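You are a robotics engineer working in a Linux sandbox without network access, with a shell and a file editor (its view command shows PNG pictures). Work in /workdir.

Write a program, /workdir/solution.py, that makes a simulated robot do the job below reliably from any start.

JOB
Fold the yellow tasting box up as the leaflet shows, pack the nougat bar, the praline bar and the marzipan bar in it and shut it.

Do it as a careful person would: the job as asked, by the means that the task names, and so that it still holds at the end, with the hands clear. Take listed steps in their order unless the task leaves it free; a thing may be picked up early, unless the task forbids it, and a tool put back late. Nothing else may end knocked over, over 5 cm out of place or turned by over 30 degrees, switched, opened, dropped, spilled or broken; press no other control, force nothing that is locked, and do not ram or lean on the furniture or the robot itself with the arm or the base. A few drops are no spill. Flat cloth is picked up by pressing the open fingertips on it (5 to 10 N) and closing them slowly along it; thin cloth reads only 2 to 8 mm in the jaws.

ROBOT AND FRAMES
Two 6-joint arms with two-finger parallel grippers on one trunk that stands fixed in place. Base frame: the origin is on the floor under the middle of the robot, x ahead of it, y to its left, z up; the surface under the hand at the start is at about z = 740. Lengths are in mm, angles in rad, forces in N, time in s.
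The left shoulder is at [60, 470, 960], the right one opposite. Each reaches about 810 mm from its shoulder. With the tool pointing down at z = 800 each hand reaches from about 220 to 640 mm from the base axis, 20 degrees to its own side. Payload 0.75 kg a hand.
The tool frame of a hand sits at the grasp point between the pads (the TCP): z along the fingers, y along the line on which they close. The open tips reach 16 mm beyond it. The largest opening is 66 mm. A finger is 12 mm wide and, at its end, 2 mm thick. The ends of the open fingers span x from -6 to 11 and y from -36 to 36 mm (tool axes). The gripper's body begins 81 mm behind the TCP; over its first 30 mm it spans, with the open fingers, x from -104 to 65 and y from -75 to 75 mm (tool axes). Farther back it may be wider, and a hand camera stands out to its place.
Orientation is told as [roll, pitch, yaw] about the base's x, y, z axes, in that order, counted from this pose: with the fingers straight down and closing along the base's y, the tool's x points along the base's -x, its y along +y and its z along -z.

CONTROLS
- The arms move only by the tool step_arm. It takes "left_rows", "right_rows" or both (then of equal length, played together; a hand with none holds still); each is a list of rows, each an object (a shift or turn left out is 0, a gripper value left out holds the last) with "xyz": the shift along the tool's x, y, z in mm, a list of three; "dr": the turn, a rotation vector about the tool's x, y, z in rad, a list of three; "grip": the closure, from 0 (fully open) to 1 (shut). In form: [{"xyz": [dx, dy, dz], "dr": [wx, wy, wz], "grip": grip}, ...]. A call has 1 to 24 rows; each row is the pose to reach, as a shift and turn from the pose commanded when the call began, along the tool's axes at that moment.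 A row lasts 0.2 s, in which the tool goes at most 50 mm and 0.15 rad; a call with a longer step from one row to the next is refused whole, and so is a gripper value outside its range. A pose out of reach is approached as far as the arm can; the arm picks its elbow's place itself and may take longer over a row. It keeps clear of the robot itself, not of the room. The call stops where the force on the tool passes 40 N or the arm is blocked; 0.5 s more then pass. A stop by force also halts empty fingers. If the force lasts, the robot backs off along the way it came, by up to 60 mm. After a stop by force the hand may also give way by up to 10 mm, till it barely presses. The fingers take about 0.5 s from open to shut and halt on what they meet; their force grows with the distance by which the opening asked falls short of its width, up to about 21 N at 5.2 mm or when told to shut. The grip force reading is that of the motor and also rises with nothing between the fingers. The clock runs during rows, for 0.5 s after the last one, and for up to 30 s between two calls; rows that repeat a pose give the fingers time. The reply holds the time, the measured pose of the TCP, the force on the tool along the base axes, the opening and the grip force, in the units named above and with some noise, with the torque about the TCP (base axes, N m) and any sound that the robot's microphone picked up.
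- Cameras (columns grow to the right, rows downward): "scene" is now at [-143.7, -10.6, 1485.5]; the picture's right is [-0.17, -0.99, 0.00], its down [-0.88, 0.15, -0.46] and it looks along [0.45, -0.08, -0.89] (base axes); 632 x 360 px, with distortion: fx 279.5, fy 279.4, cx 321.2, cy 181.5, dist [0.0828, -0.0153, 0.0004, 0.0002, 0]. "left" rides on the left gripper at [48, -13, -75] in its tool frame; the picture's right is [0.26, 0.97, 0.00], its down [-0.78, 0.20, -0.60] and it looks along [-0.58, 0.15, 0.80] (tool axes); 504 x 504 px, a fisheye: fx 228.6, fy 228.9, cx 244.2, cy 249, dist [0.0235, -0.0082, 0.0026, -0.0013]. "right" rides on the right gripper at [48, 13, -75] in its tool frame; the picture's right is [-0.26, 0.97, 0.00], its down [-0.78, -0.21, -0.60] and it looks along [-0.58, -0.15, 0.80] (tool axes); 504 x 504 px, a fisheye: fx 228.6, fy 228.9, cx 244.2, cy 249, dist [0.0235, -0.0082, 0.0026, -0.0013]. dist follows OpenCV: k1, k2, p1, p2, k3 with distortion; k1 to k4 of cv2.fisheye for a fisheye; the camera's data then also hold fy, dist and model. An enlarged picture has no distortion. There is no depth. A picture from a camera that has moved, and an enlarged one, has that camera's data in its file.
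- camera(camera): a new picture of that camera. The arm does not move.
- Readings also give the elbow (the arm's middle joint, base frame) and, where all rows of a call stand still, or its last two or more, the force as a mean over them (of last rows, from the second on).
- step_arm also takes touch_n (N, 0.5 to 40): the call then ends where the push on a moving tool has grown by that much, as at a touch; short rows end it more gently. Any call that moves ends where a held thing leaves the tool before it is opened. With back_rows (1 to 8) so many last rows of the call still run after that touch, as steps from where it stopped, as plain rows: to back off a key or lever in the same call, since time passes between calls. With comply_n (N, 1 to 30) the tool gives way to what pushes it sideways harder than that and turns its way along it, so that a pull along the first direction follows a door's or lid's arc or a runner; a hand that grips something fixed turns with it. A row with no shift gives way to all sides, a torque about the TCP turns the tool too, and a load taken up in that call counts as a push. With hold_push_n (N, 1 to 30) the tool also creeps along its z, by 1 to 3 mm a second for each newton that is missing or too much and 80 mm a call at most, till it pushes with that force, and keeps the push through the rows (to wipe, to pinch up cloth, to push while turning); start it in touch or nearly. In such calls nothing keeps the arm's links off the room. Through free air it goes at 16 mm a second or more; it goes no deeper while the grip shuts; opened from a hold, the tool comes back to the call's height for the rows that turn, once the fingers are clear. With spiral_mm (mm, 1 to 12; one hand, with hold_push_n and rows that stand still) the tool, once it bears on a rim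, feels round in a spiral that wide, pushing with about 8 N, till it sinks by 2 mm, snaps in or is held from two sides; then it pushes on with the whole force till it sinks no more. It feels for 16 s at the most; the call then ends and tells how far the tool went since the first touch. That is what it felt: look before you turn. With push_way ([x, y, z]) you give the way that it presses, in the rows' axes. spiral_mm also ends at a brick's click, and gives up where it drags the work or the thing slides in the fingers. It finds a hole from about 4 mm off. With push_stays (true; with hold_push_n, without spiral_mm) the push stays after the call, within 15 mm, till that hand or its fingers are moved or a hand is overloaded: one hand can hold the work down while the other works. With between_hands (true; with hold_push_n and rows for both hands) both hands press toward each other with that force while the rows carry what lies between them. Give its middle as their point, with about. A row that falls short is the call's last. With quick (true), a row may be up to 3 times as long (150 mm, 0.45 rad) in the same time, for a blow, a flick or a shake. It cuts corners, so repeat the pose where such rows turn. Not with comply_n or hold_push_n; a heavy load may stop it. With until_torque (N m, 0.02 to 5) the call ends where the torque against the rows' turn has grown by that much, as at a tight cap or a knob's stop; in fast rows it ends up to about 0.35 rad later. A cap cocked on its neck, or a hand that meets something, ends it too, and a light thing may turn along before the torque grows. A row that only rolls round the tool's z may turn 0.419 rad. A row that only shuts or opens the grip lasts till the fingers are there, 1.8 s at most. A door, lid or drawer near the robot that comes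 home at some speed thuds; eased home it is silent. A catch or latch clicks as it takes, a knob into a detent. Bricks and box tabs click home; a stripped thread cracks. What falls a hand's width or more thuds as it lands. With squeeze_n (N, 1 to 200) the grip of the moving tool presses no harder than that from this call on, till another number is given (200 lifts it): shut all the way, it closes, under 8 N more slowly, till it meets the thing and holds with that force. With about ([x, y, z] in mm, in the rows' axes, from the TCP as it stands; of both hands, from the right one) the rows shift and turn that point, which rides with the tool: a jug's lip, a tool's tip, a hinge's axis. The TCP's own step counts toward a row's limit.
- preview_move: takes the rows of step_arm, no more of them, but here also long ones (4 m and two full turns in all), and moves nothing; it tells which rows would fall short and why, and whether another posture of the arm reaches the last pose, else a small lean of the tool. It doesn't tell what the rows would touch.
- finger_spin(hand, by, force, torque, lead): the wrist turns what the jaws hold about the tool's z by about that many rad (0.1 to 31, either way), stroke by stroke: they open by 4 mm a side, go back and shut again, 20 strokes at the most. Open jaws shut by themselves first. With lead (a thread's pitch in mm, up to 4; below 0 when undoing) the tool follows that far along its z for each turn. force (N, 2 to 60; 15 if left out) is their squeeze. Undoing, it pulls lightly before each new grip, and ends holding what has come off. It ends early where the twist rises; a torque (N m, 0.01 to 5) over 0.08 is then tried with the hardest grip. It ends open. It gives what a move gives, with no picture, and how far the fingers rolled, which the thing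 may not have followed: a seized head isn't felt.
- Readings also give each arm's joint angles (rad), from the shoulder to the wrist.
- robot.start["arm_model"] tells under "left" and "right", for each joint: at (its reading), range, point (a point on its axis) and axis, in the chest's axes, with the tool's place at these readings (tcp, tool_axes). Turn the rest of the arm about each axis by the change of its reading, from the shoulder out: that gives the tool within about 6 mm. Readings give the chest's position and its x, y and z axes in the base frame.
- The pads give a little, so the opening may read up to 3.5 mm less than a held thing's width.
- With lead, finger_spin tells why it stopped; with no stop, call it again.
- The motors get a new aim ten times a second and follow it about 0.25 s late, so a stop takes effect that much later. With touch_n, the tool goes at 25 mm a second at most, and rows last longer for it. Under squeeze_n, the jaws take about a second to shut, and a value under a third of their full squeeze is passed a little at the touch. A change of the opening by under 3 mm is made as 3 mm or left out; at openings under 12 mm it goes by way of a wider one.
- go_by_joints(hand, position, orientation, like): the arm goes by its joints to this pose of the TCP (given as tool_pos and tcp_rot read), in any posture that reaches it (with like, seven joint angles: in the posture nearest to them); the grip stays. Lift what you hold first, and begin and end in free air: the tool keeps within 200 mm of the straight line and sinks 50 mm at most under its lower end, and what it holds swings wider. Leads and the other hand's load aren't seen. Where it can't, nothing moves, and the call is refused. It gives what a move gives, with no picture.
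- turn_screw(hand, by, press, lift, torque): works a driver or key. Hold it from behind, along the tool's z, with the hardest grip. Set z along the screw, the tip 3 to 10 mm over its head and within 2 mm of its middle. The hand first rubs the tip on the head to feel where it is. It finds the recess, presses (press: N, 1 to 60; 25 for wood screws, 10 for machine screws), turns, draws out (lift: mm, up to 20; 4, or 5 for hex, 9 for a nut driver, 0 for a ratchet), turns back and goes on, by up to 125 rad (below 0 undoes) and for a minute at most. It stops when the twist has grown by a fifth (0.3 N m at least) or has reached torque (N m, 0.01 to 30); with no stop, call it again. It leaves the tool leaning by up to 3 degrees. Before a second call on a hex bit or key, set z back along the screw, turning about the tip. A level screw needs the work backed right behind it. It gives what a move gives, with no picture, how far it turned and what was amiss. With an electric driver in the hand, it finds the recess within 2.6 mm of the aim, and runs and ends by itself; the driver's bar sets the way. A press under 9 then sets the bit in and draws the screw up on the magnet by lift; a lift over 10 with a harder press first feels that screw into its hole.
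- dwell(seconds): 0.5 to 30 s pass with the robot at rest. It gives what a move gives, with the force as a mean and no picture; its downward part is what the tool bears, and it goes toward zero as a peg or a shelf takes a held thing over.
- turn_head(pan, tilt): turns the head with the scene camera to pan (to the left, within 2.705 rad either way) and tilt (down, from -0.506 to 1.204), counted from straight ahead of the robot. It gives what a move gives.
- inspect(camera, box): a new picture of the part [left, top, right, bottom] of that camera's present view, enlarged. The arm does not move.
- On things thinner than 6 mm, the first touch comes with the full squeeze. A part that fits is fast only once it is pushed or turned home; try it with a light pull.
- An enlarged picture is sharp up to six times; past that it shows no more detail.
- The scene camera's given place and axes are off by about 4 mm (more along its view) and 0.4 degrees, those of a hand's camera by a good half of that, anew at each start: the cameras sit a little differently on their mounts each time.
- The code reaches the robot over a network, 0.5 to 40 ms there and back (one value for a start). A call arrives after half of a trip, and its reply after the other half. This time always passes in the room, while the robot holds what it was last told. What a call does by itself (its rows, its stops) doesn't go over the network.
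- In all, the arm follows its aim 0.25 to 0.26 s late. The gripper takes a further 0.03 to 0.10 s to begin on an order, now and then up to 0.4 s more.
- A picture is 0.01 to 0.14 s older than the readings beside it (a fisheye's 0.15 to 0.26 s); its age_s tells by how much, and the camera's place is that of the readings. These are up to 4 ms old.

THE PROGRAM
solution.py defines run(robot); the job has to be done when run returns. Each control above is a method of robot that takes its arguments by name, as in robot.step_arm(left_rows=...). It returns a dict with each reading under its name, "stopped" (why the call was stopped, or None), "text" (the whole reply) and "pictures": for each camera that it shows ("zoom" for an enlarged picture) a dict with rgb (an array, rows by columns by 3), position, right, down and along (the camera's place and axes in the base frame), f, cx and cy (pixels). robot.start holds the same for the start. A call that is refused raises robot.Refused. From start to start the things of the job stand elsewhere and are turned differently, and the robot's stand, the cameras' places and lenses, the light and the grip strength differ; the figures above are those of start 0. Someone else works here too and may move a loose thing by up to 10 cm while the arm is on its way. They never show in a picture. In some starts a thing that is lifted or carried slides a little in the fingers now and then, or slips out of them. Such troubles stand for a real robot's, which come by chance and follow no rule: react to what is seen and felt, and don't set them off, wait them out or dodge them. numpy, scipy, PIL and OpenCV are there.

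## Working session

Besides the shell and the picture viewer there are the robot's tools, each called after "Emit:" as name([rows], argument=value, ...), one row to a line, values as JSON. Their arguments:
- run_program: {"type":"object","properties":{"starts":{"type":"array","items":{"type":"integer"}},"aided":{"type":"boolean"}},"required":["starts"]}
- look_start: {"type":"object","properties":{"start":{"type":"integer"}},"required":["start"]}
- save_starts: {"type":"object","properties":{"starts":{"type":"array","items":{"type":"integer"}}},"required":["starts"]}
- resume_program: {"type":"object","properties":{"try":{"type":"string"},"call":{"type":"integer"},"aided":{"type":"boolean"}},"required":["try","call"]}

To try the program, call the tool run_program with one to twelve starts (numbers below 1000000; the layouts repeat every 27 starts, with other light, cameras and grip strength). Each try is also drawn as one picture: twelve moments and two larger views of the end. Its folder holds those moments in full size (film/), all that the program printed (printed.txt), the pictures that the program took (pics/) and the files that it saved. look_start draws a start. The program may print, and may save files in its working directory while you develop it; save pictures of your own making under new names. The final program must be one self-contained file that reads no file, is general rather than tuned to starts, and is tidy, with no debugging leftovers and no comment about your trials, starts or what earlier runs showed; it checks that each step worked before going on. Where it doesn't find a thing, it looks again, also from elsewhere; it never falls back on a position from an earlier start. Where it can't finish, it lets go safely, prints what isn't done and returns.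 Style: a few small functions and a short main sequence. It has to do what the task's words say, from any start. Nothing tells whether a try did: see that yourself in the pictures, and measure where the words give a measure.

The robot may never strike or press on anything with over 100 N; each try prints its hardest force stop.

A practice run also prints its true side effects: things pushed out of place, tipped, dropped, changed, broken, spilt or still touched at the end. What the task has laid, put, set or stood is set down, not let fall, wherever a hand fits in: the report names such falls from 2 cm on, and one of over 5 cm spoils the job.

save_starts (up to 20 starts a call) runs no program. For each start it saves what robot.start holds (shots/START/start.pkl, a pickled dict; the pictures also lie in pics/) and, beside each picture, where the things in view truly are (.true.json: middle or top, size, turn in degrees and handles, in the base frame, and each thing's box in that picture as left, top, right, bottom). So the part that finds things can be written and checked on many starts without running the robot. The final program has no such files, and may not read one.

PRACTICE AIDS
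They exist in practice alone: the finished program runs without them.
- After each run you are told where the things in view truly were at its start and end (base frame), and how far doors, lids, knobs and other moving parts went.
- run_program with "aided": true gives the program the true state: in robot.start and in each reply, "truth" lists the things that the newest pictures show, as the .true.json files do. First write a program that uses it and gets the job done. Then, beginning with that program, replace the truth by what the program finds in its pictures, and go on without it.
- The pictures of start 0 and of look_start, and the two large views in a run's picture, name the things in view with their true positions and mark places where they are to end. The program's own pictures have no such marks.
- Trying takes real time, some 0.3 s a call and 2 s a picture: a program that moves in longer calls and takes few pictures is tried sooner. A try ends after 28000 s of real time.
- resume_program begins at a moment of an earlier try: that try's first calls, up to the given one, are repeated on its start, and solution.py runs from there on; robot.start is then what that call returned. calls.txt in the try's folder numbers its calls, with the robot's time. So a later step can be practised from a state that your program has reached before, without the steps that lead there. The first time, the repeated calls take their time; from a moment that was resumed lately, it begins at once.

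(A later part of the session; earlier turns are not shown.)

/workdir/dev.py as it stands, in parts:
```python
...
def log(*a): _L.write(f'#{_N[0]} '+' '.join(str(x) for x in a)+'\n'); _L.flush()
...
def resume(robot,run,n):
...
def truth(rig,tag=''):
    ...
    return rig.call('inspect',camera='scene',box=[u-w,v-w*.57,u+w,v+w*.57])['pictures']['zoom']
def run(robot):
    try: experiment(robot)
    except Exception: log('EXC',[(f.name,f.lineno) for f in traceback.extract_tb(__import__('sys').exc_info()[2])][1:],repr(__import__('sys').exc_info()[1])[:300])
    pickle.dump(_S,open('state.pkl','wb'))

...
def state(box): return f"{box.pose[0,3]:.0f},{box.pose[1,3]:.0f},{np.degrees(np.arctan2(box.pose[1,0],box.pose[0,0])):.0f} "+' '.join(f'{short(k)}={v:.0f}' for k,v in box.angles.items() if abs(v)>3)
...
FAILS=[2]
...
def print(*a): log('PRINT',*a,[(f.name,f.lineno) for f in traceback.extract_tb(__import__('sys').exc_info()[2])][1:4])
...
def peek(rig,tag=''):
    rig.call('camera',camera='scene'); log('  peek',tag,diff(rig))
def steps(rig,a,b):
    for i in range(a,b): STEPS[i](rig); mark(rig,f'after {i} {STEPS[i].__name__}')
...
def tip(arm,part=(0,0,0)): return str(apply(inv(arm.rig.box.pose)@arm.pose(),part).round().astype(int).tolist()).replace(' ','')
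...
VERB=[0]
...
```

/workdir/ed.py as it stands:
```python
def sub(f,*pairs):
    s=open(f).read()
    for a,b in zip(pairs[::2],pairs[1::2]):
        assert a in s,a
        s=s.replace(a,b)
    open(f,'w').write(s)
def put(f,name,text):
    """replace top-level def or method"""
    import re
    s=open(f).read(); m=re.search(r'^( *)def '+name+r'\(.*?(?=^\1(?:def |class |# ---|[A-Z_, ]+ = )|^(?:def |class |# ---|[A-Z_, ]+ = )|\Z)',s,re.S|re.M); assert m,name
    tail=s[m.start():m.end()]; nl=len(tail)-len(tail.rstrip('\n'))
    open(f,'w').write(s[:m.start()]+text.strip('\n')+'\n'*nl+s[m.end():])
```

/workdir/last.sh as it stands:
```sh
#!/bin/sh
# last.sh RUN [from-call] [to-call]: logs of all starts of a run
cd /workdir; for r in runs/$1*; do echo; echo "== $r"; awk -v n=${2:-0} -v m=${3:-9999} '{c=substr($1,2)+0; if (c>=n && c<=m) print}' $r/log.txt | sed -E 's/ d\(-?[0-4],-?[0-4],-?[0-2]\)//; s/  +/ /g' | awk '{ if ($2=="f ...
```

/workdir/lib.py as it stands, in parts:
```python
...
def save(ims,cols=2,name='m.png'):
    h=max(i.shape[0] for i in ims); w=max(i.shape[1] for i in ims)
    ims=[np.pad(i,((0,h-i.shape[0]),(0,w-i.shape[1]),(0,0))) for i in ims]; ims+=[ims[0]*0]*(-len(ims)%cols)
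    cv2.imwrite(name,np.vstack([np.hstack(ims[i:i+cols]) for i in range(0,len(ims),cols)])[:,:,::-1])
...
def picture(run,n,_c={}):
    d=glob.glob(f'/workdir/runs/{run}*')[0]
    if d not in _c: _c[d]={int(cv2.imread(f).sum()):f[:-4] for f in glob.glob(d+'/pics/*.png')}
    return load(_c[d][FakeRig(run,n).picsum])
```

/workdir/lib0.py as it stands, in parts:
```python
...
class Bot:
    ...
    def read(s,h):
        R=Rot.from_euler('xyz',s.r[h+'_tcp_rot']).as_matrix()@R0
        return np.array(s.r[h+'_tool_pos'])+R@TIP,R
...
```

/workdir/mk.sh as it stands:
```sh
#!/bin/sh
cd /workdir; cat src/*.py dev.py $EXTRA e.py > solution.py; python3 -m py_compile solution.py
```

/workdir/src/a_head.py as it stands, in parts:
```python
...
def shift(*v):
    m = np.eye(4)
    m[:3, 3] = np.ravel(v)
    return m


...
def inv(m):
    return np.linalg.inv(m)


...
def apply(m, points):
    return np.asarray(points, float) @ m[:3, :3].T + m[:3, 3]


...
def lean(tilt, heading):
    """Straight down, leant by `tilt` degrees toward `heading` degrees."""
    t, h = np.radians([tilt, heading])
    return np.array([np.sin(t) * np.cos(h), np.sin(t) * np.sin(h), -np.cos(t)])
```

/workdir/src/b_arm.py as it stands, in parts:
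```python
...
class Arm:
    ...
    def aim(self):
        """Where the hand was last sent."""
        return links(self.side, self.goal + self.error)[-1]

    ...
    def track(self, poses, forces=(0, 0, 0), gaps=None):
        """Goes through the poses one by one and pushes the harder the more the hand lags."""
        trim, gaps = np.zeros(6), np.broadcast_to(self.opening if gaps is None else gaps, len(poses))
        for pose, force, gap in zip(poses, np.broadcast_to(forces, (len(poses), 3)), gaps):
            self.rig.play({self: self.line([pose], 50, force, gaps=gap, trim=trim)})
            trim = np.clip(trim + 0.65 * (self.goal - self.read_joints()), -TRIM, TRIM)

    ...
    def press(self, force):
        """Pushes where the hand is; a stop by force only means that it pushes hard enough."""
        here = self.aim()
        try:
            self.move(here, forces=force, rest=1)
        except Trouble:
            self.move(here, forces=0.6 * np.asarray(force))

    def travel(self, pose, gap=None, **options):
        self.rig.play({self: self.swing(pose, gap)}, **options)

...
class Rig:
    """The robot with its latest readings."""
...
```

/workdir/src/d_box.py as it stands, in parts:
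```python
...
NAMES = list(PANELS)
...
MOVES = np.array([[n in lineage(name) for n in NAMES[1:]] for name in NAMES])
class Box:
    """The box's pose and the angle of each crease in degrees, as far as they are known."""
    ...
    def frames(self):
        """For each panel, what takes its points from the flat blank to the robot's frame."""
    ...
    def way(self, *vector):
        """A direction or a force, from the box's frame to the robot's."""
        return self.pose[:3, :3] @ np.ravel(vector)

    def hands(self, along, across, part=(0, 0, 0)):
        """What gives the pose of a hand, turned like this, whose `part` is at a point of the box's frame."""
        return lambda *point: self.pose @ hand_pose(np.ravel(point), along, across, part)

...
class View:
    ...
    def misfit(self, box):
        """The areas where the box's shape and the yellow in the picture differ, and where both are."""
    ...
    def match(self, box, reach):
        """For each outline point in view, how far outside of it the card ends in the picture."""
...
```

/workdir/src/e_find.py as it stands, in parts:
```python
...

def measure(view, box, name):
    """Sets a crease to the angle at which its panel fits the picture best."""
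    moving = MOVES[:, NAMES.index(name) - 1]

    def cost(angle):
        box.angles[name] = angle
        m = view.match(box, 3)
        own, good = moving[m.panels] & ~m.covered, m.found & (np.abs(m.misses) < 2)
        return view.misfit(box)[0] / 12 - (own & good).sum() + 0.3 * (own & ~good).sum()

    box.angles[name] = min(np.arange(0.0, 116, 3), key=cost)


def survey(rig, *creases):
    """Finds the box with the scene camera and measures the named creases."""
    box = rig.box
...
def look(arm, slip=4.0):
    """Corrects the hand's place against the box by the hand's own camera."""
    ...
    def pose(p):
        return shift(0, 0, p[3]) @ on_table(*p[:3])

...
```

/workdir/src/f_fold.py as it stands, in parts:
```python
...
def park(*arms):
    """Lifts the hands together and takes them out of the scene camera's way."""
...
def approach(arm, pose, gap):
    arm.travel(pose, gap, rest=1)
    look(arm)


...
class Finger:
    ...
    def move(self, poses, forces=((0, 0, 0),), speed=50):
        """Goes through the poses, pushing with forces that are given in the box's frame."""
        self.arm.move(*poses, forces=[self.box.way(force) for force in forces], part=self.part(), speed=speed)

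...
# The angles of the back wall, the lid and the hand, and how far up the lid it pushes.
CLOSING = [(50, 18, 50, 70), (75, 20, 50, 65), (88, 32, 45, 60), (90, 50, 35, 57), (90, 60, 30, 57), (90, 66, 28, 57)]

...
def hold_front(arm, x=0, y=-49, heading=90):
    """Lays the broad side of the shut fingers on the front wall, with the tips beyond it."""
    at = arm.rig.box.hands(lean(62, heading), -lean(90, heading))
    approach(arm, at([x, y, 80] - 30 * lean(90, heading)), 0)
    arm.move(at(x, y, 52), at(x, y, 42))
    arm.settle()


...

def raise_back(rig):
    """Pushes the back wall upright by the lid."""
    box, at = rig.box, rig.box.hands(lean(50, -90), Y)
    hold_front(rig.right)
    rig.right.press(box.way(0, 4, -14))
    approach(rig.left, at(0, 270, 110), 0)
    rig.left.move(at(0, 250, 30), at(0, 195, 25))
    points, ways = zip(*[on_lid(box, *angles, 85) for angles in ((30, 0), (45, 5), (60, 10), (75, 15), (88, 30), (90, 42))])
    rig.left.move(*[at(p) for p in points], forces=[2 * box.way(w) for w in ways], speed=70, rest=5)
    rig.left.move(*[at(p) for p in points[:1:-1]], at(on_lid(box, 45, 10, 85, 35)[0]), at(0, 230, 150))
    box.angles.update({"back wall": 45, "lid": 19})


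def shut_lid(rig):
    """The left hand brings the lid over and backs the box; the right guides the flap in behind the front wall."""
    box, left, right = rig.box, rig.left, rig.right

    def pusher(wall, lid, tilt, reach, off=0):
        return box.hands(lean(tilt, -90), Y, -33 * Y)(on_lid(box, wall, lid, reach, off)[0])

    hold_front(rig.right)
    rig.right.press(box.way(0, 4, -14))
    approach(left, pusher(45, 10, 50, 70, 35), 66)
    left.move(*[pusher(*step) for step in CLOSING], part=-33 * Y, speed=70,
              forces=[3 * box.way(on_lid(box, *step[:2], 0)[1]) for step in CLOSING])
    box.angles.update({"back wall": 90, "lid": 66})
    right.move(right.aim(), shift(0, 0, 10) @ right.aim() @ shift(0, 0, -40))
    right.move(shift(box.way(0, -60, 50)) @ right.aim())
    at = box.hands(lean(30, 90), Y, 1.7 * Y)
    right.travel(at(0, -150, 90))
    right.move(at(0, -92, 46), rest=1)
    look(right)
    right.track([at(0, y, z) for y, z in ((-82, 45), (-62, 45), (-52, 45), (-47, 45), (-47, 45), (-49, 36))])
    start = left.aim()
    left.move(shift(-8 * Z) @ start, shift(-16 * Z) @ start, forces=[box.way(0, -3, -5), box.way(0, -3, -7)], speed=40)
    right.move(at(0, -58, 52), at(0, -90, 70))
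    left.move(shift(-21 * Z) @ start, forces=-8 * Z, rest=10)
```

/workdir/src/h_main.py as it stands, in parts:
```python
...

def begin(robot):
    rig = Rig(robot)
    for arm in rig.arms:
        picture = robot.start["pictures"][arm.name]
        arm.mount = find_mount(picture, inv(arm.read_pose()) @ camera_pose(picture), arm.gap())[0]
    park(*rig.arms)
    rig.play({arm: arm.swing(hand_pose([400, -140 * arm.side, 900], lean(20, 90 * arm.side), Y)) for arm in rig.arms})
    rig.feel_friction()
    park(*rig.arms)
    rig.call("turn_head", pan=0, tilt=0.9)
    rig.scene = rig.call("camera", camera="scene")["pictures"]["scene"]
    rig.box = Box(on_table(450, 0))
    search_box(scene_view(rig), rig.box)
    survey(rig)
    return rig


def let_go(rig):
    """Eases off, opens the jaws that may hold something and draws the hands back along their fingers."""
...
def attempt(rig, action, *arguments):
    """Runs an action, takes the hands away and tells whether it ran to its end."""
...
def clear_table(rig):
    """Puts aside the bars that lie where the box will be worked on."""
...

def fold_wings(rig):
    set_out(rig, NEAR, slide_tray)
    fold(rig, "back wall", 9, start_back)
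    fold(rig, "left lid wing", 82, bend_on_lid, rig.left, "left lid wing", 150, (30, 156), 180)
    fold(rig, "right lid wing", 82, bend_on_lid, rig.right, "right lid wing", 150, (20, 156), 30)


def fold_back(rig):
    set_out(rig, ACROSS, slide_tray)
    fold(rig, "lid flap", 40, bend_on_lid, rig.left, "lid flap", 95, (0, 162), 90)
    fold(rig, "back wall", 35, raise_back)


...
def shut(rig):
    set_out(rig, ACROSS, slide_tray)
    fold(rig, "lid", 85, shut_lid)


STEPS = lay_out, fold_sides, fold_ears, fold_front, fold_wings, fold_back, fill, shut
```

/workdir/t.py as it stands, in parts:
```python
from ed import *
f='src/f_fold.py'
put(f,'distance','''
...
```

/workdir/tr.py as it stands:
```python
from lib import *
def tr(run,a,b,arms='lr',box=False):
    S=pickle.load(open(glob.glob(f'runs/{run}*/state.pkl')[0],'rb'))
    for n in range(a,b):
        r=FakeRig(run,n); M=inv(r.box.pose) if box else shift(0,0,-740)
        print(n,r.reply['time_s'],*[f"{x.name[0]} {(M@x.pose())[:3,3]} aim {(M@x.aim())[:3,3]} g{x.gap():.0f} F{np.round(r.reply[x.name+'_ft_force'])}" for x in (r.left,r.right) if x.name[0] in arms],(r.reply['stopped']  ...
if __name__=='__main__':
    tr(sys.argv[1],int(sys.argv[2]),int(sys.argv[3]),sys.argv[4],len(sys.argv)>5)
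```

View /workdir/m.png

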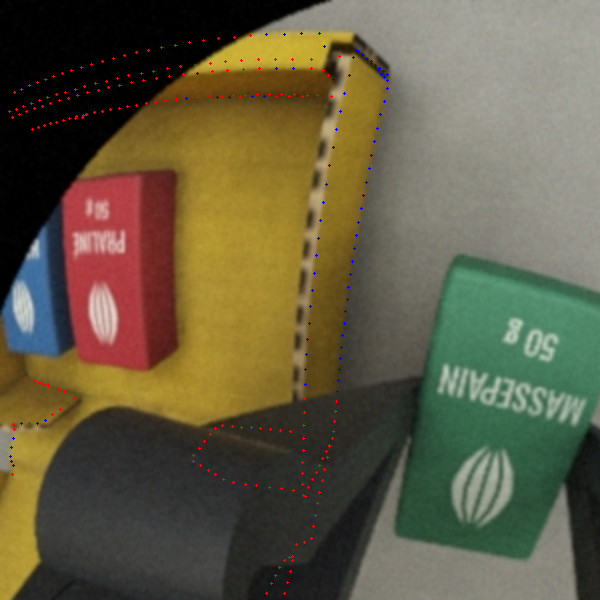

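```bash
cd /workdir && python3 - <<'E'
from ed import *
f='src/f_fold.py'
sub(f,'''CLOSING = [(50, 18, 50, 70), (75, 20, 50, 65), (88, 32, 45, 60), (90, 50, 35, 57), (90, 60, 30, 57), (90, 66, 28, 57)]''',
'''CLOSING = [(50, 18, 50, 70), (75, 20, 50, 65), (88, 32, 45, 60), (90, 50, 36, 57), (90, 61, 29, 56), (90, 68, 28, 57)]''')
put(f,'shut_lid','''
def shut_lid(rig):
    """The left hand brings the lid over and backs the box; the right guides the flap in behind the front wall."""
    box, left, right = rig.box, rig.left, rig.right
    guide = box.hands(lean(24, 90), Y, 1.7 * Y)

    def pusher(wall, lid, tilt, reach, off=0):
        return box.hands(lean(tilt, -90), Y, -33 * Y)(on_lid(wall, lid, reach, off)[0])

    get_behind_lid(rig, 66)
    left.move(pusher(40, 10, 50, 70, 15))
    left.move(*[pusher(*step) for step in CLOSING[:4]], part=-33 * Y, speed=70,
              forces=[3 * box.way(on_lid(*step[:2])[1]) for step in CLOSING[:4]])
    left.track([pusher(*step) for step in CLOSING[3:]], box.way(0, -1.5, -2.5))
    box.angles.update({"back wall": 90, "lid": 66})
    right.move(right.aim(), shift(10 * Z) @ right.aim() @ shift(-40 * Z), shift(box.way(0, -95, 80)) @ right.aim())
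    right.travel(guide(0, -150, 90))
    right.move(guide(0, -92, 47), rest=1)
    look(right)
    right.track([guide(0, y, 47) for y in (-80, -62, -53, -47, -46)], [box.way(0, f, 0) for f in (0, 1, 2, 2, 2)])
    start = left.aim()
    left.move(shift(-16 * Z) @ start, forces=box.way(0, -3, -6), speed=30)
    right.move(guide(0, -60, 49), speed=8)
    right.move(guide(0, -90, 70))
    left.move(shift(-21 * Z) @ start, forces=box.way(0, -1, -7), rest=10)
    box.angles.update({"back wall": 88, "lid": 93, "lid flap": 86})
''')
put(f,'on_lid','''
def on_lid(wall, lid, reach=85, off=0):
    """A point on the lid's outer face and the way to push there, both in the box's frame."""
    shape = Box(np.eye(4))
    shape.angles.update({"back wall": wall, "lid": lid})
    frame = shape.frames()["lid"]
    return apply(frame, [0, 99.7 + reach, -off]), frame[:3, 2]


def get_behind_lid(rig, gap):
    """Holds the tray down by its front wall and brings the left hand behind the lid."""
    hold_front(rig.right)
    rig.right.press(rig.box.way(0, 4, -14))
    approach(rig.left, rig.box.hands(lean(50, -90), Y)(0, 270, 110), gap)
''')
put(f,'raise_back','''
def raise_back(rig):
    """Pushes the back wall upright by the lid."""
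    box, left, at = rig.box, rig.left, rig.box.hands(lean(50, -90), Y)
    points, ways = zip(*[on_lid(*angles) for angles in ((30, 0), (45, 5), (60, 10), (75, 15), (88, 30), (90, 42))])
    get_behind_lid(rig, 0)
    left.move(at(0, 250, 30), at(0, 195, 25))
    left.move(*[at(p) for p in points], forces=[2 * box.way(w) for w in ways], speed=70, rest=5)
    left.move(*[at(p) for p in points[:1:-1]], at(on_lid(45, 10, off=35)[0]), at(0, 230, 150))
    box.angles.update({"back wall": 45, "lid": 19})
''')
f='src/e_find.py'
put(f,'measure','''
def measure(view, box, name):
    """Sets a crease to the angle at which its panel fits the picture best; the lid goes with the back wall."""
    names = ["back wall"] * (name == "lid") + [name]
    moving = MOVES[:, NAMES.index(names[0]) - 1]

    def cost(angles):
        box.angles.update(zip(names, angles))
        m = view.match(box, 3)
        own, good = moving[m.panels] & ~m.covered, m.found & (np.abs(m.misses) < 2)
        return view.misfit(box)[0] / 12 - (own & good).sum() + 0.3 * (own & ~good).sum()

    grid = np.mgrid[40:91:5, 15:101:5] if name == "lid" else np.mgrid[0:116:3]
    box.angles.update(zip(names, min(grid.reshape(len(names), -1).T * 1.0, key=cost)))
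''')
sub('src/h_main.py','"left lid wing", 150','"left lid wing", 155','"right lid wing", 150','"right lid wing", 155')
E
cat > e.py <<'E'
def experiment(robot):
    VERB[0]=1; rig=resume(robot,'082',618); park(*rig.arms)
    _s=Rig.send
    def s(self,arms,*a):
        r=_s(self,arms,*a)
        if np.linalg.norm(apply(inv(self.box.pose)@self.left.pose(),0*X))<110: peek(self,f'\n#{_N[0]} {arms[0].name[0]} L{tip(self.left,-33*Y)}{tip(self.left,34*Y)} R{tip(self.right,1.7*Y)}')
        return r
    Rig.send=s; FAILS[0]=1
    attempt(rig,shut_lid); survey(rig,'lid'); truth(rig); log(state(rig.box))
E
./mk.sh
```

```text
(no output)
```

Emit:
resume_program(try="082_start4", call=618, aided=true)

```text
start 4: the program ran to its end; ended at 976 s after 41 calls; force stops 1, the hardest at 40 N; side effects: none; picture: runs/085_start4/film.png
truly, at the start (base frame, mm): yellow tasting box middle [478.0, -55.0, 741.0], turned 7.0 degrees; nougat bar middle [370.0, -277.0, 750.0], turned 1.0 degrees; yellow tasting box inside top [478.0, -53.0, 743.0], turned 7.0 degrees; praline bar middle [570.0, -272.0, 750.0], turned -176.0 degrees; marzipan bar middle [487.0, 314.0, 750.0], turned -165.0 degrees; yellow tasting box left lid wing middle [369.0, 91.0, 741.0], turned to 0.0 degrees (shut 90.0, open 0.0); yellow tasting box left back ear middle [369.0, 12.0, 741.0], turned to 0.0 degrees (shut 90.0, open 0.0); yellow tasting box inner wall middle [493.0, -178.0, 741.0], turned to 0.0 degrees (shut 90.0, open 0.0); yellow tasting box lid middle [459.0, 99.0, 741.0], turned to -0.0 degrees (shut 90.0, open 0.0); yellow tasting box lid flap middle [450.0, 169.0, 741.0], turned to 0.0 degrees (shut 90.0, open 0.0); yellow tasting box wall top middle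 [490.0, -156.0, 741.0], turned to -0.0 degrees (shut 90.0, open 0.0); yellow tasting box left front ear middle [389.0, -147.0, 741.0], turned to 0.0 degrees (shut 90.0, open 0.0); yellow tasting box front wall middle [488.0, -135.0, 741.0], turned to -0.0 degrees (shut 90.0, open 0.0); yellow tasting box back wall middle [468.0, 25.0, 741.0], turned to -0.0 degrees (shut 90.0, open 0.0); yellow tasting box left side middle [378.0, -67.0, 741.0], turned to 0.0 degrees (shut 90.0, open 0.0); yellow tasting box right lid wing middle [548.0, 113.0, 741.0], turned to 0.0 degrees (shut 90.0, open 0.0)
truly, at the end (base frame, mm): yellow tasting box middle [387.0, -58.0, 741.0], turned -1.0 degrees; nougat bar middle [429.0, -57.0, 753.0], turned -1.0 degrees; yellow tasting box inside top [387.0, -57.0, 743.0], turned -1.0 degrees; praline bar middle [388.0, -56.0, 753.0], turned 1.0 degrees; marzipan bar middle [343.0, -62.0, 753.0], turned -1.0 degrees; yellow tasting box wall top middle [386.0, -117.0, 778.0], turned to 92.1 degrees (shut 90.0, open 0.0); yellow tasting box front wall middle [386.0, -120.0, 760.0], turned to 89.2 degrees (shut 90.0, open 0.0); yellow tasting box inner wall middle [386.0, -113.0, 760.0], turned to 86.8 degrees (shut 90.0, open 0.0); yellow tasting box lid flap middle [388.0, 22.0, 891.0], turned to 56.8 degrees (shut 90.0, open 0.0); yellow tasting box lid middle [388.0, 30.0, 827.0], turned to 35.9 degrees (shut 90.0, open 0.0); yellow tasting box left side middle [305.0, -57.0, 760.0], turned to 89.4 degrees (shut 90.0, open 0.0); yellow tasting box left lid wing middle [312.0, 18.0, 830.0], turned to 93.1 degrees (shut 90.0, open 0.0); yellow tasting box right side middle [469.0, -59.0, 760.0], turned to 89.4 degrees (shut 90.0, open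 0.0); yellow tasting box right lid wing middle [466.0, 16.0, 830.0], turned to 85.2 degrees (shut 90.0, open 0.0)
truly, parts that move: yellow tasting box left lid wing turns from 90 (shut) to 0 (open) degrees: 0 at the start, 0 to 93.1 on the way, 93.1 at the end; yellow tasting box left back ear turns from 90 (shut) to 0 (open) degrees: 0 at the start, 0 to 91.9 on the way, 85.8 at the end; yellow tasting box inner wall turns from 90 (shut) to 0 (open) degrees: 0 at the start, 0 to 96 on the way, 86.8 at the end; yellow tasting box lid turns from 90 (shut) to 0 (open) degrees: -0 at the start, -0 to 65.8 on the way, 35.9 at the end; yellow tasting box lid flap turns from 90 (shut) to 0 (open) degrees: 0 at the start, 0 to 57 on the way, 56.8 at the end; yellow tasting box wall top turns from 90 (shut) to 0 (open) degrees: -0 at the start, -0 to 93 on the way, 92.1 at the end; yellow tasting box left front ear turns from 90 (shut) to 0 (open) degrees: 0 at the start, 0 to 89.6 on the way, 89.5 at the end; yellow tasting box front wall turns from 90 (shut) to 0 (open) degrees: -0 at the start, -0 to 90.4 on the way, 89.2 at the end
```

```bash
cd /workdir && W=900 ./last.sh 085
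```

```text
== runs/085_start4

#622 shut_lid | look r [-3,0,0] 0.03 387,-55,0 WT=84 FW=89 IW=95 LFE=89 LS=89 RS=89 LBE=84 RBE=84 BW=43 lid=17 LLW=93 | look l [-5,4,-10] 0.02 386,-55,0 WT=91/80 IW=88/98 flap=57 | peek
#634 l L[-6,20,72][-6,74,33] R[-3,-48,36] 386,-56,0 WT=92/80 IW=87/98 lid=57/20 BW=91/39 LBE=90 RBE=90 RLW=86 | peek
#636 l L[-5,19,71][-5,74,33] R[-3,-48,36] 386,-56,0 WT=92/80 IW=87/98 lid=58/20 BW=91/39 | peek
#638 l L[-3,16,64][-3,74,32] R[-3,-48,36] 386,-56,0 WT=92/80 IW=87/98 lid=66/20 BW=91/39 | peek
#640 l L[-1,14,64][0,73,33] R[-2,-51,36] 387,-58,-1 WT=93/80 IW=87/98 lid=66/20 BW=91/39 LBE=92/86
#641 PRINT shut_lid: a move fell short: stopped in row 1 (left hand): the force on the tool passed its limit at 40 N (the readings are from after the stop); the commanded pose is now the measured one [('shut_lid', 1145), ('track', 250), ('_p', 1569)] | peek
#642 l L[-1,14,64][0,73,33] R[-2,-51,36] 387,-58,-1 WT=93/80 IW=87/98 lid=66/20 BW=91/39 LBE=92/86 | peek
#644 l L[-1,14,64][0,73,33] R[-2,-51,36] 387,-58,-1 WT=93/80 IW=87/98 lid=66/20 BW=91/39 LBE=92/86 | peek
#646 r L[-1,14,64][0,73,33] R[-2,-51,36] 387,-58,-1 WT=93/80 IW=87/98 lid=66/20 BW=91/39 LBE=92/86 | peek
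#648 r L[-1,14,64][0,73,33] R[-2,-51,36] 387,-58,-1 WT=93/80 IW=87/98 lid=66/20 BW=91/39 LBE=92/86 | peek
#650 l L[-1,28,100][0,88,69] R[-3,-51,36] 387,-58,-1 WT=93/80 IW=87/98 lid=49/20 BW=81/39 LBE=89 | peek
#652 r L[-1,29,100][0,88,69] R[-3,-75,63] 387,-58,-1 lid=49/20 WT=92/80 IW=87/98 BW=80/39 | survey 0.17 387,-58,-1 WT=92/81 IW=87/98 lid=36
#659 TRUE 387,-58,-1 WT=92 FW=89 IW=87 flap=57 lid=36 LS=89 LLW=93 RS=89 RLW=85
#659 388,-55,-0 FW=89 WT=81 IW=98 BW=49 lid=38 flap=56 RS=88 RFE=90 RBE=87 RLW=81 LS=88 LFE=93 LBE=86 LLW=93
```

```bash
cd /workdir && python3 tr.py 085 632 644 lr b | sed -E 's/ +/ /g' | awk 'NR%2==0'; python3 - <<'E'
exec(open('/workdir/lib.py').read())
ims=[cv2.resize(picture('085',n)['rgb'][150:290,230:430],None,fx=3.5,fy=3.5,interpolation=cv2.INTER_CUBIC) for n in (634,640)]
save(ims)
E
```

```text
633 954.2 l [ -0.8 170.9 42.1] aim [ -0. 169.6 43.8] g66 F[-6. 6. 5.] r [ -3. -47.4 37.5] aim [ -0.3 -47.4 42. ] g0 F[13. 2. 19.] 
635 957.3 l [-5.6 46.7 53.1] aim [-0. 45.5 58.1] g66 F[-10. 16. 8.] r [ -3. -47.5 37.4] aim [ -0.3 -47.4 42. ] g0 F[14. 3. 19.] 
637 958.3 l [-5.2 46.3 52.2] aim [-0. 45.5 58.1] g66 F[-8. 11. 8.] r [ -3. -47.5 37.4] aim [ -0.3 -47.4 42. ] g0 F[13. 3. 18.] 
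639 959.2 l [-3. 44.5 48.2] aim [ 0. 42.1 52.2] g66 F[-11. 18. 6.] r [ -3.1 -47.5 37.4] aim [ -0.3 -47.4 42. ] g0 F[12. 1. 18.] 
641 960.3 l [-0.6 42.7 48.7] aim [-0. 38.3 47. ] g66 F[ 5. -4. 4.] r [ -2.5 -49.8 37.7] aim [ -0.3 -47.4 42. ] g0 F[-2. -5. 4.] stopped in row 1 (left hand): 
643 961.0 l [-0.6 42.8 48.6] aim [-0.6 42.7 48.7] g66 F[ 5. -3. 4.] r [ -2.5 -49.7 37.7] aim [ -2.5 -49.8 37.7] g0 F[-3. -4. 5.] 
```

View /workdir/m.png

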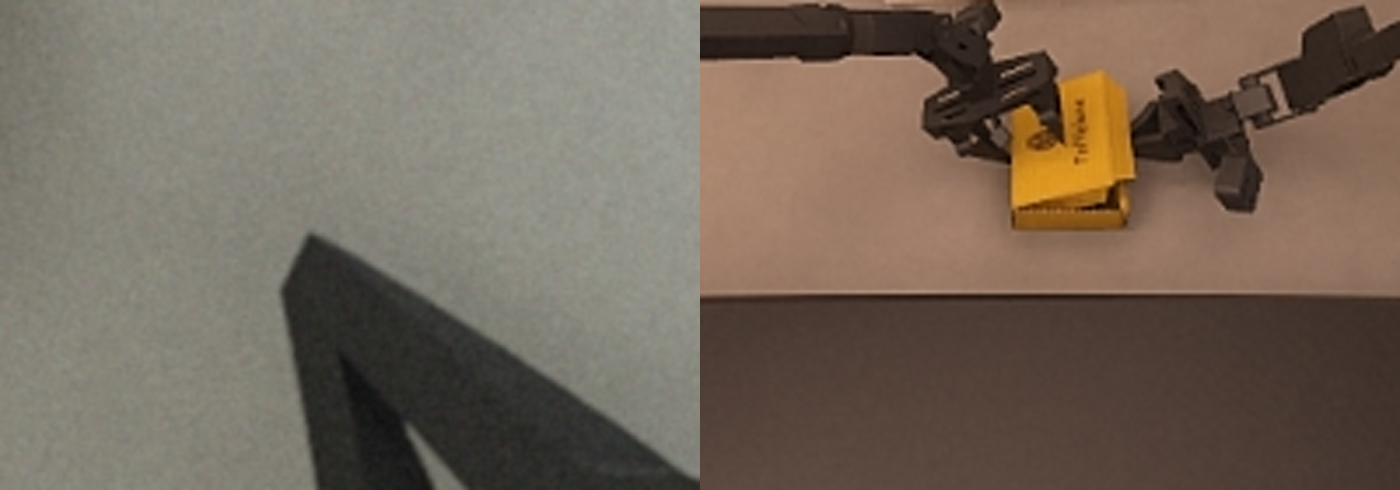

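```bash
cd /workdir && python3 - <<'E'
from ed import *
f='src/f_fold.py'
sub(f,'''    left.move(*[pusher(*step) for step in CLOSING[:4]], part=-33 * Y, speed=70,
              forces=[3 * box.way(on_lid(*step[:2])[1]) for step in CLOSING[:4]])
    left.track([pusher(*step) for step in CLOSING[3:]], box.way(0, -1.5, -2.5))
    box.angles.update({"back wall": 90, "lid": 66})
''','''    push(CLOSING[:3], 80, 43)
    look(left)
    push(CLOSING[3:], 90, 67)
''','''    get_behind_lid(rig, 66)
''','''    def push(steps, wall, lid):
        left.move(*[pusher(*step) for step in steps], part=-33 * Y, speed=60, rest=1,
                  forces=[2.5 * box.way(on_lid(*step[:2])[1]) for step in steps])
        box.angles.update({"back wall": wall, "lid": lid})

    get_behind_lid(rig, 66)
''','(90, 61, 29, 56), (90, 68, 28, 57)]','(90, 60, 29, 56), (90, 66, 28, 60)]')
E
./mk.sh
```

```text
(no output)
```

Emit:
resume_program(try="082_start4", call=618, aided=true)

```text
start 4: the program ran to its end; ended at 988 s after 50 calls; force stops 0; side effects: none; picture: runs/086_start4/film.png
truly, at the start (base frame, mm): yellow tasting box middle [478.0, -55.0, 741.0], turned 7.0 degrees; nougat bar middle [370.0, -277.0, 750.0], turned 1.0 degrees; yellow tasting box inside top [478.0, -53.0, 743.0], turned 7.0 degrees; praline bar middle [570.0, -272.0, 750.0], turned -176.0 degrees; marzipan bar middle [487.0, 314.0, 750.0], turned -165.0 degrees; yellow tasting box left lid wing middle [369.0, 91.0, 741.0], turned to 0.0 degrees (shut 90.0, open 0.0); yellow tasting box left back ear middle [369.0, 12.0, 741.0], turned to 0.0 degrees (shut 90.0, open 0.0); yellow tasting box inner wall middle [493.0, -178.0, 741.0], turned to 0.0 degrees (shut 90.0, open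 0.0); yellow tasting box lid middle [459.0, 99.0, 741.0], turned to -0.0 degrees (shut 90.0, open 0.0); yellow tasting box lid flap middle [450.0, 169.0, 741.0], turned to 0.0 degrees (shut 90.0, open 0.0); yellow tasting box wall top middle [490.0, -156.0, 741.0], turned to -0.0 degrees (shut 90.0, open 0.0); yellow tasting box left front ear middle [389.0, -147.0, 741.0], turned to 0.0 degrees (shut 90.0, open 0.0); yellow tasting box front wall middle [488.0, -135.0, 741.0], turned to -0.0 degrees (shut 90.0, open 0.0); yellow tasting box back wall middle [468.0, 25.0, 741.0], turned to -0.0 degrees (shut 90.0, open 0.0); yellow tasting box left side middle [378.0, -67.0, 741.0], turned to 0.0 degrees (shut 90.0, open 0.0); yellow tasting box right lid wing middle [548.0, 113.0, 741.0], turned to 0.0 degrees (shut 90.0, open 0.0)
truly, at the end (base frame, mm): yellow tasting box middle [390.0, -59.0, 741.0], turned 0.0 degrees; yellow tasting box inside top [390.0, -57.0, 743.0], turned 0.0 degrees; yellow tasting box wall top middle [390.0, -117.0, 778.0], turned to 93.4 degrees (shut 90.0, open 0.0); yellow tasting box front wall middle [390.0, -120.0, 760.0], turned to 89.2 degrees (shut 90.0, open 0.0); yellow tasting box inner wall middle [390.0, -113.0, 760.0], turned to 85.5 degrees (shut 90.0, open 0.0); yellow tasting box lid flap middle [390.0, -109.0, 758.0], turned to 82.1 degrees (shut 90.0, open 0.0); yellow tasting box left side middle [308.0, -59.0, 760.0], turned to 89.8 degrees (shut 90.0, open 0.0); yellow tasting box left lid wing middle [313.0, -53.0, 762.0], turned to 92.6 degrees (shut 90.0, open 0.0); yellow tasting box lid middle [390.0, -51.0, 775.0], turned to 97.0 degrees (shut 90.0, open 0.0); yellow tasting box right side middle [471.0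, -58.0, 760.0], turned to 89.8 degrees (shut 90.0, open 0.0)
truly, parts that move: yellow tasting box left lid wing turns from 90 (shut) to 0 (open) degrees: 0 at the start, 0 to 93.1 on the way, 92.6 at the end; yellow tasting box left back ear turns from 90 (shut) to 0 (open) degrees: 0 at the start, 0 to 90.2 on the way, 89.4 at the end; yellow tasting box inner wall turns from 90 (shut) to 0 (open) degrees: 0 at the start, 0 to 95.2 on the way, 85.5 at the end; yellow tasting box lid turns from 90 (shut) to 0 (open) degrees: -0 at the start, -0 to 97 on the way, 97 at the end; yellow tasting box lid flap turns from 90 (shut) to 0 (open) degrees: 0 at the start, 0 to 114.5 on the way, 82.1 at the end; yellow tasting box wall top turns from 90 (shut) to 0 (open) degrees: -0 at the start, -0 to 93.4 on the way, 93.4 at the end; yellow tasting box left front ear turns from 90 (shut) to 0 (open) degrees: 0 at the start, 0 to 89.5 on the way, 89.5 at the end; yellow tasting box front wall turns from 90 (shut) to 0 (open) degrees: -0 at the start, -0 to 89.4 on the way, 89.2 at the end
```

```bash
cd /workdir && W=900 ./last.sh 086 | sed -E 's/ (WT|IW)=[0-9/]*//g'
```

```text
== runs/086_start4

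#622 shut_lid | look r [-2,0,0] 0.03 387,-55,0 FW=89 LS=89 RS=89 LBE=84 RBE=84 BW=43 lid=17 LLW=93 RLW=85 | look l [-5,4,-11] 0.03 385,-56,0 flap=57 | peek
#633 l L[-6,31,88][-6,79,40] R[-4,-48,36] 385,-56,0 lid=39/20 BW=91/38 LBE=90 RBE=90 | look l [-5,-6,2] 0.02 385,-56,0 d(3,5,-0) | peek
#636 l L[-6,10,64][-4,70,33] R[-4,-51,36] 385,-56,0 d(3,5,-0) lid=66/39 RLW=86/80 | peek
#638 r L[-5,9,61][-4,68,30] R[0,-145,119] 388,-59,2 d(-0,8,-2) RLW=86/80 flap=50 | peek
#640 r L[-5,9,61][-4,68,30] R[2,-150,98] 387,-59,2 d(1,8,-2) RLW=86/80 | peek
#642 r L[-5,9,61][-4,68,30] R[1,-150,90] 387,-59,2 d(1,8,-2) RLW=86/80 | peek
#644 r L[-5,9,60][-4,68,30] R[0,-93,45] 387,-59,2 d(1,8,-2) RLW=86/80 | look r [1,4,1] 0.07 387,-59,2 d(1,5,-1) FW=89/95 LFE=89 RLW=86/80 | peek
#647 r L[-5,11,61][-3,70,30] R[0,-82,45] 387,-59,2 d(1,5,-1) lid=69 FW=89/95 RLW=86/80 | peek
#649 r L[-4,11,60][-3,71,30] R[-2,-67,41] 387,-59,2 d(1,5,-1) flap=61/54 FW=89/95 RLW=86/80 | peek
#651 r L[-3,10,64][-1,70,33] R[-3,-50,44] 389,-61,2 d(-1,7,-1) flap=105/54 FW=89/95 lid=65 RLW=86/80 | peek
#653 r L[-3,10,64][-1,70,33] R[-3,-45,46] 389,-61,2 d(-1,7,-1) flap=114/54 FW=89/95 RLW=86/80 | peek
#655 r L[-3,10,64][-1,70,33] R[-3,-45,47] 389,-61,2 d(-1,7,-1) flap=114/54 FW=89/95 RLW=86/80 | peek
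#657 l L[-1,7,62][1,66,30] R[0,-50,43] 391,-63,2 d(-3,9,-1) flap=111/54 FW=89/95 RLW=86/80 | peek
#659 r L[-11,5,41][-9,65,10] R[-1,-61,46] 384,-63,2 d(4,9,-1) BW=86 lid=94/64 flap=85/54 FW=89/95 | peek
#661 r L[-11,5,41][-10,65,10] R[-2,-90,69] 384,-63,2 d(4,9,-1) lid=94/64 FW=89/95 flap=85/54 RLW=87/80 | peek
#663 l L[-9,9,38][-7,69,8] R[-2,-91,69] 386,-60,2 d(2,6,-1) lid=97/64 FW=89/95 flap=82/54 RLW=87/80 | peek
#665 l L[0,13,96][0,73,65] R[0,-92,128] 390,-59,0 d(-2,5,1) RLW=87/80 FW=89/95 | survey 0.04 390,-59,0 FW=89/96
#668 TRUE 390,-59,0 LFE=90 FW=89 flap=82 LS=90 LLW=93 lid=97 RS=90
#668 391,-56,1 FW=96 BW=84 lid=99 flap=86 RS=89 RFE=90 RBE=85 RLW=80 LS=89 LFE=90 LBE=85 LLW=88
```

```bash
cd /workdir && python3 - <<'E'
from ed import *
f='src/h_main.py'
sub(f,'''def begin(robot):
    rig = Rig(robot)
''','''def find_box(rig):
''','''    survey(rig)
    return rig
''','''    survey(rig)
''','''STEPS = lay_out, fold_sides, fold_ears, fold_front, fold_wings, fold_back, fill, shut
''','''STEPS = find_box, lay_out, fold_sides, fold_ears, fold_front, fold_wings, fold_back, fill, shut


def run(robot):
    rig = Rig(robot)
    for number, step in enumerate(STEPS):
        try:
            step(rig)
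        except Trouble as why:
            let_go(rig)
            with suppress(Trouble):
                park(*rig.arms)
            print(f"Stopped: {why}. Not done: {', '.join(s.__name__.replace('_', ' ') for s in STEPS[number:])}.")
            return
    print("The box is folded, packed and shut.")
''','''def fold_wings(rig):
''','''def fold_wings(rig):
    clear_table(rig)
''','''def fold_back(rig):
''','''def fold_back(rig):
    clear_table(rig)
''')
sub('dev.py','''def run(robot):
''','''_run=run
def run(robot):
''')
E
cat > full.py <<'E'
def experiment(robot):
    VERB[0]=1; FAILS[0]=7; steps(Rig(robot),0,9)
E
cp full.py e.py; ./mk.sh
cat > sm.py <<'E'
import sys,glob,re
AB=dict(put_aside='aside',fold_side='side',fold_ear='ear',pry_front='pry',raise_front='raise',bend_inner_wall='bend',lock_front='lock',slide_tray='slide',start_back='startb',bend_on_lid='onlid',raise_back='back',put_in='in',shut_lid='shut')
for d in sorted(glob.glob(f'runs/{sys.argv[1]}*'),key=lambda s:int(s.split('start')[1])):
    o=[]; act=None
    for l in open(d+'/log.txt'):
        w=l.split()
        if len(w)<2: continue
        if w[1] in AB or w[1]=='shove':
            act=w; o.append(f"{w[0]}{AB.get(w[1],w[1])}")
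            s='L' if 'left' in w else 'R'
            key=dict(fold_side=s+'S',fold_ear=s+('F' if '-1' in w else 'B')+'E',pry_front='WT',raise_front='FW',bend_inner_wall='WT',lock_front='FW',start_back='BW',bend_on_lid='flap' if 'flap' in w else s+'LW',raise_back='BW',shut_lid='lid').get(w[1])
        elif w[1]=='survey' and act:
            m=re.search(rf' {key}=(\S+)',l); 
            if m: o[-1]+='='+m[1]
            if len(w)>2 and re.match(r'\d+\.\d+$',w[2]) and float(w[2])>0.12: o[-1]+=f'(mis{w[2]})'
        elif w[1]=='PRINT': o[-1]+=' <<'+re.sub(r"\(the readings.*?one|a move fell short: |the force on the tool passed its limit|[']",'',l.split(':',1)[-1]).strip()[:130]+'>>'
        elif w[1]=='EXC': o.append('\n   '+w[0]+' EXC '+l.strip()[-150:])
        elif w[1]=='TXT' and 'click' not in l: o[-1]+=' {'+' '.join(w[2:])[:60]+'}'
        elif w[1]=='MARK' and 'shut' in l: o.append('DONE '+w[0])
    print(d[5:],*o)
E
```

```text
(no output)
```

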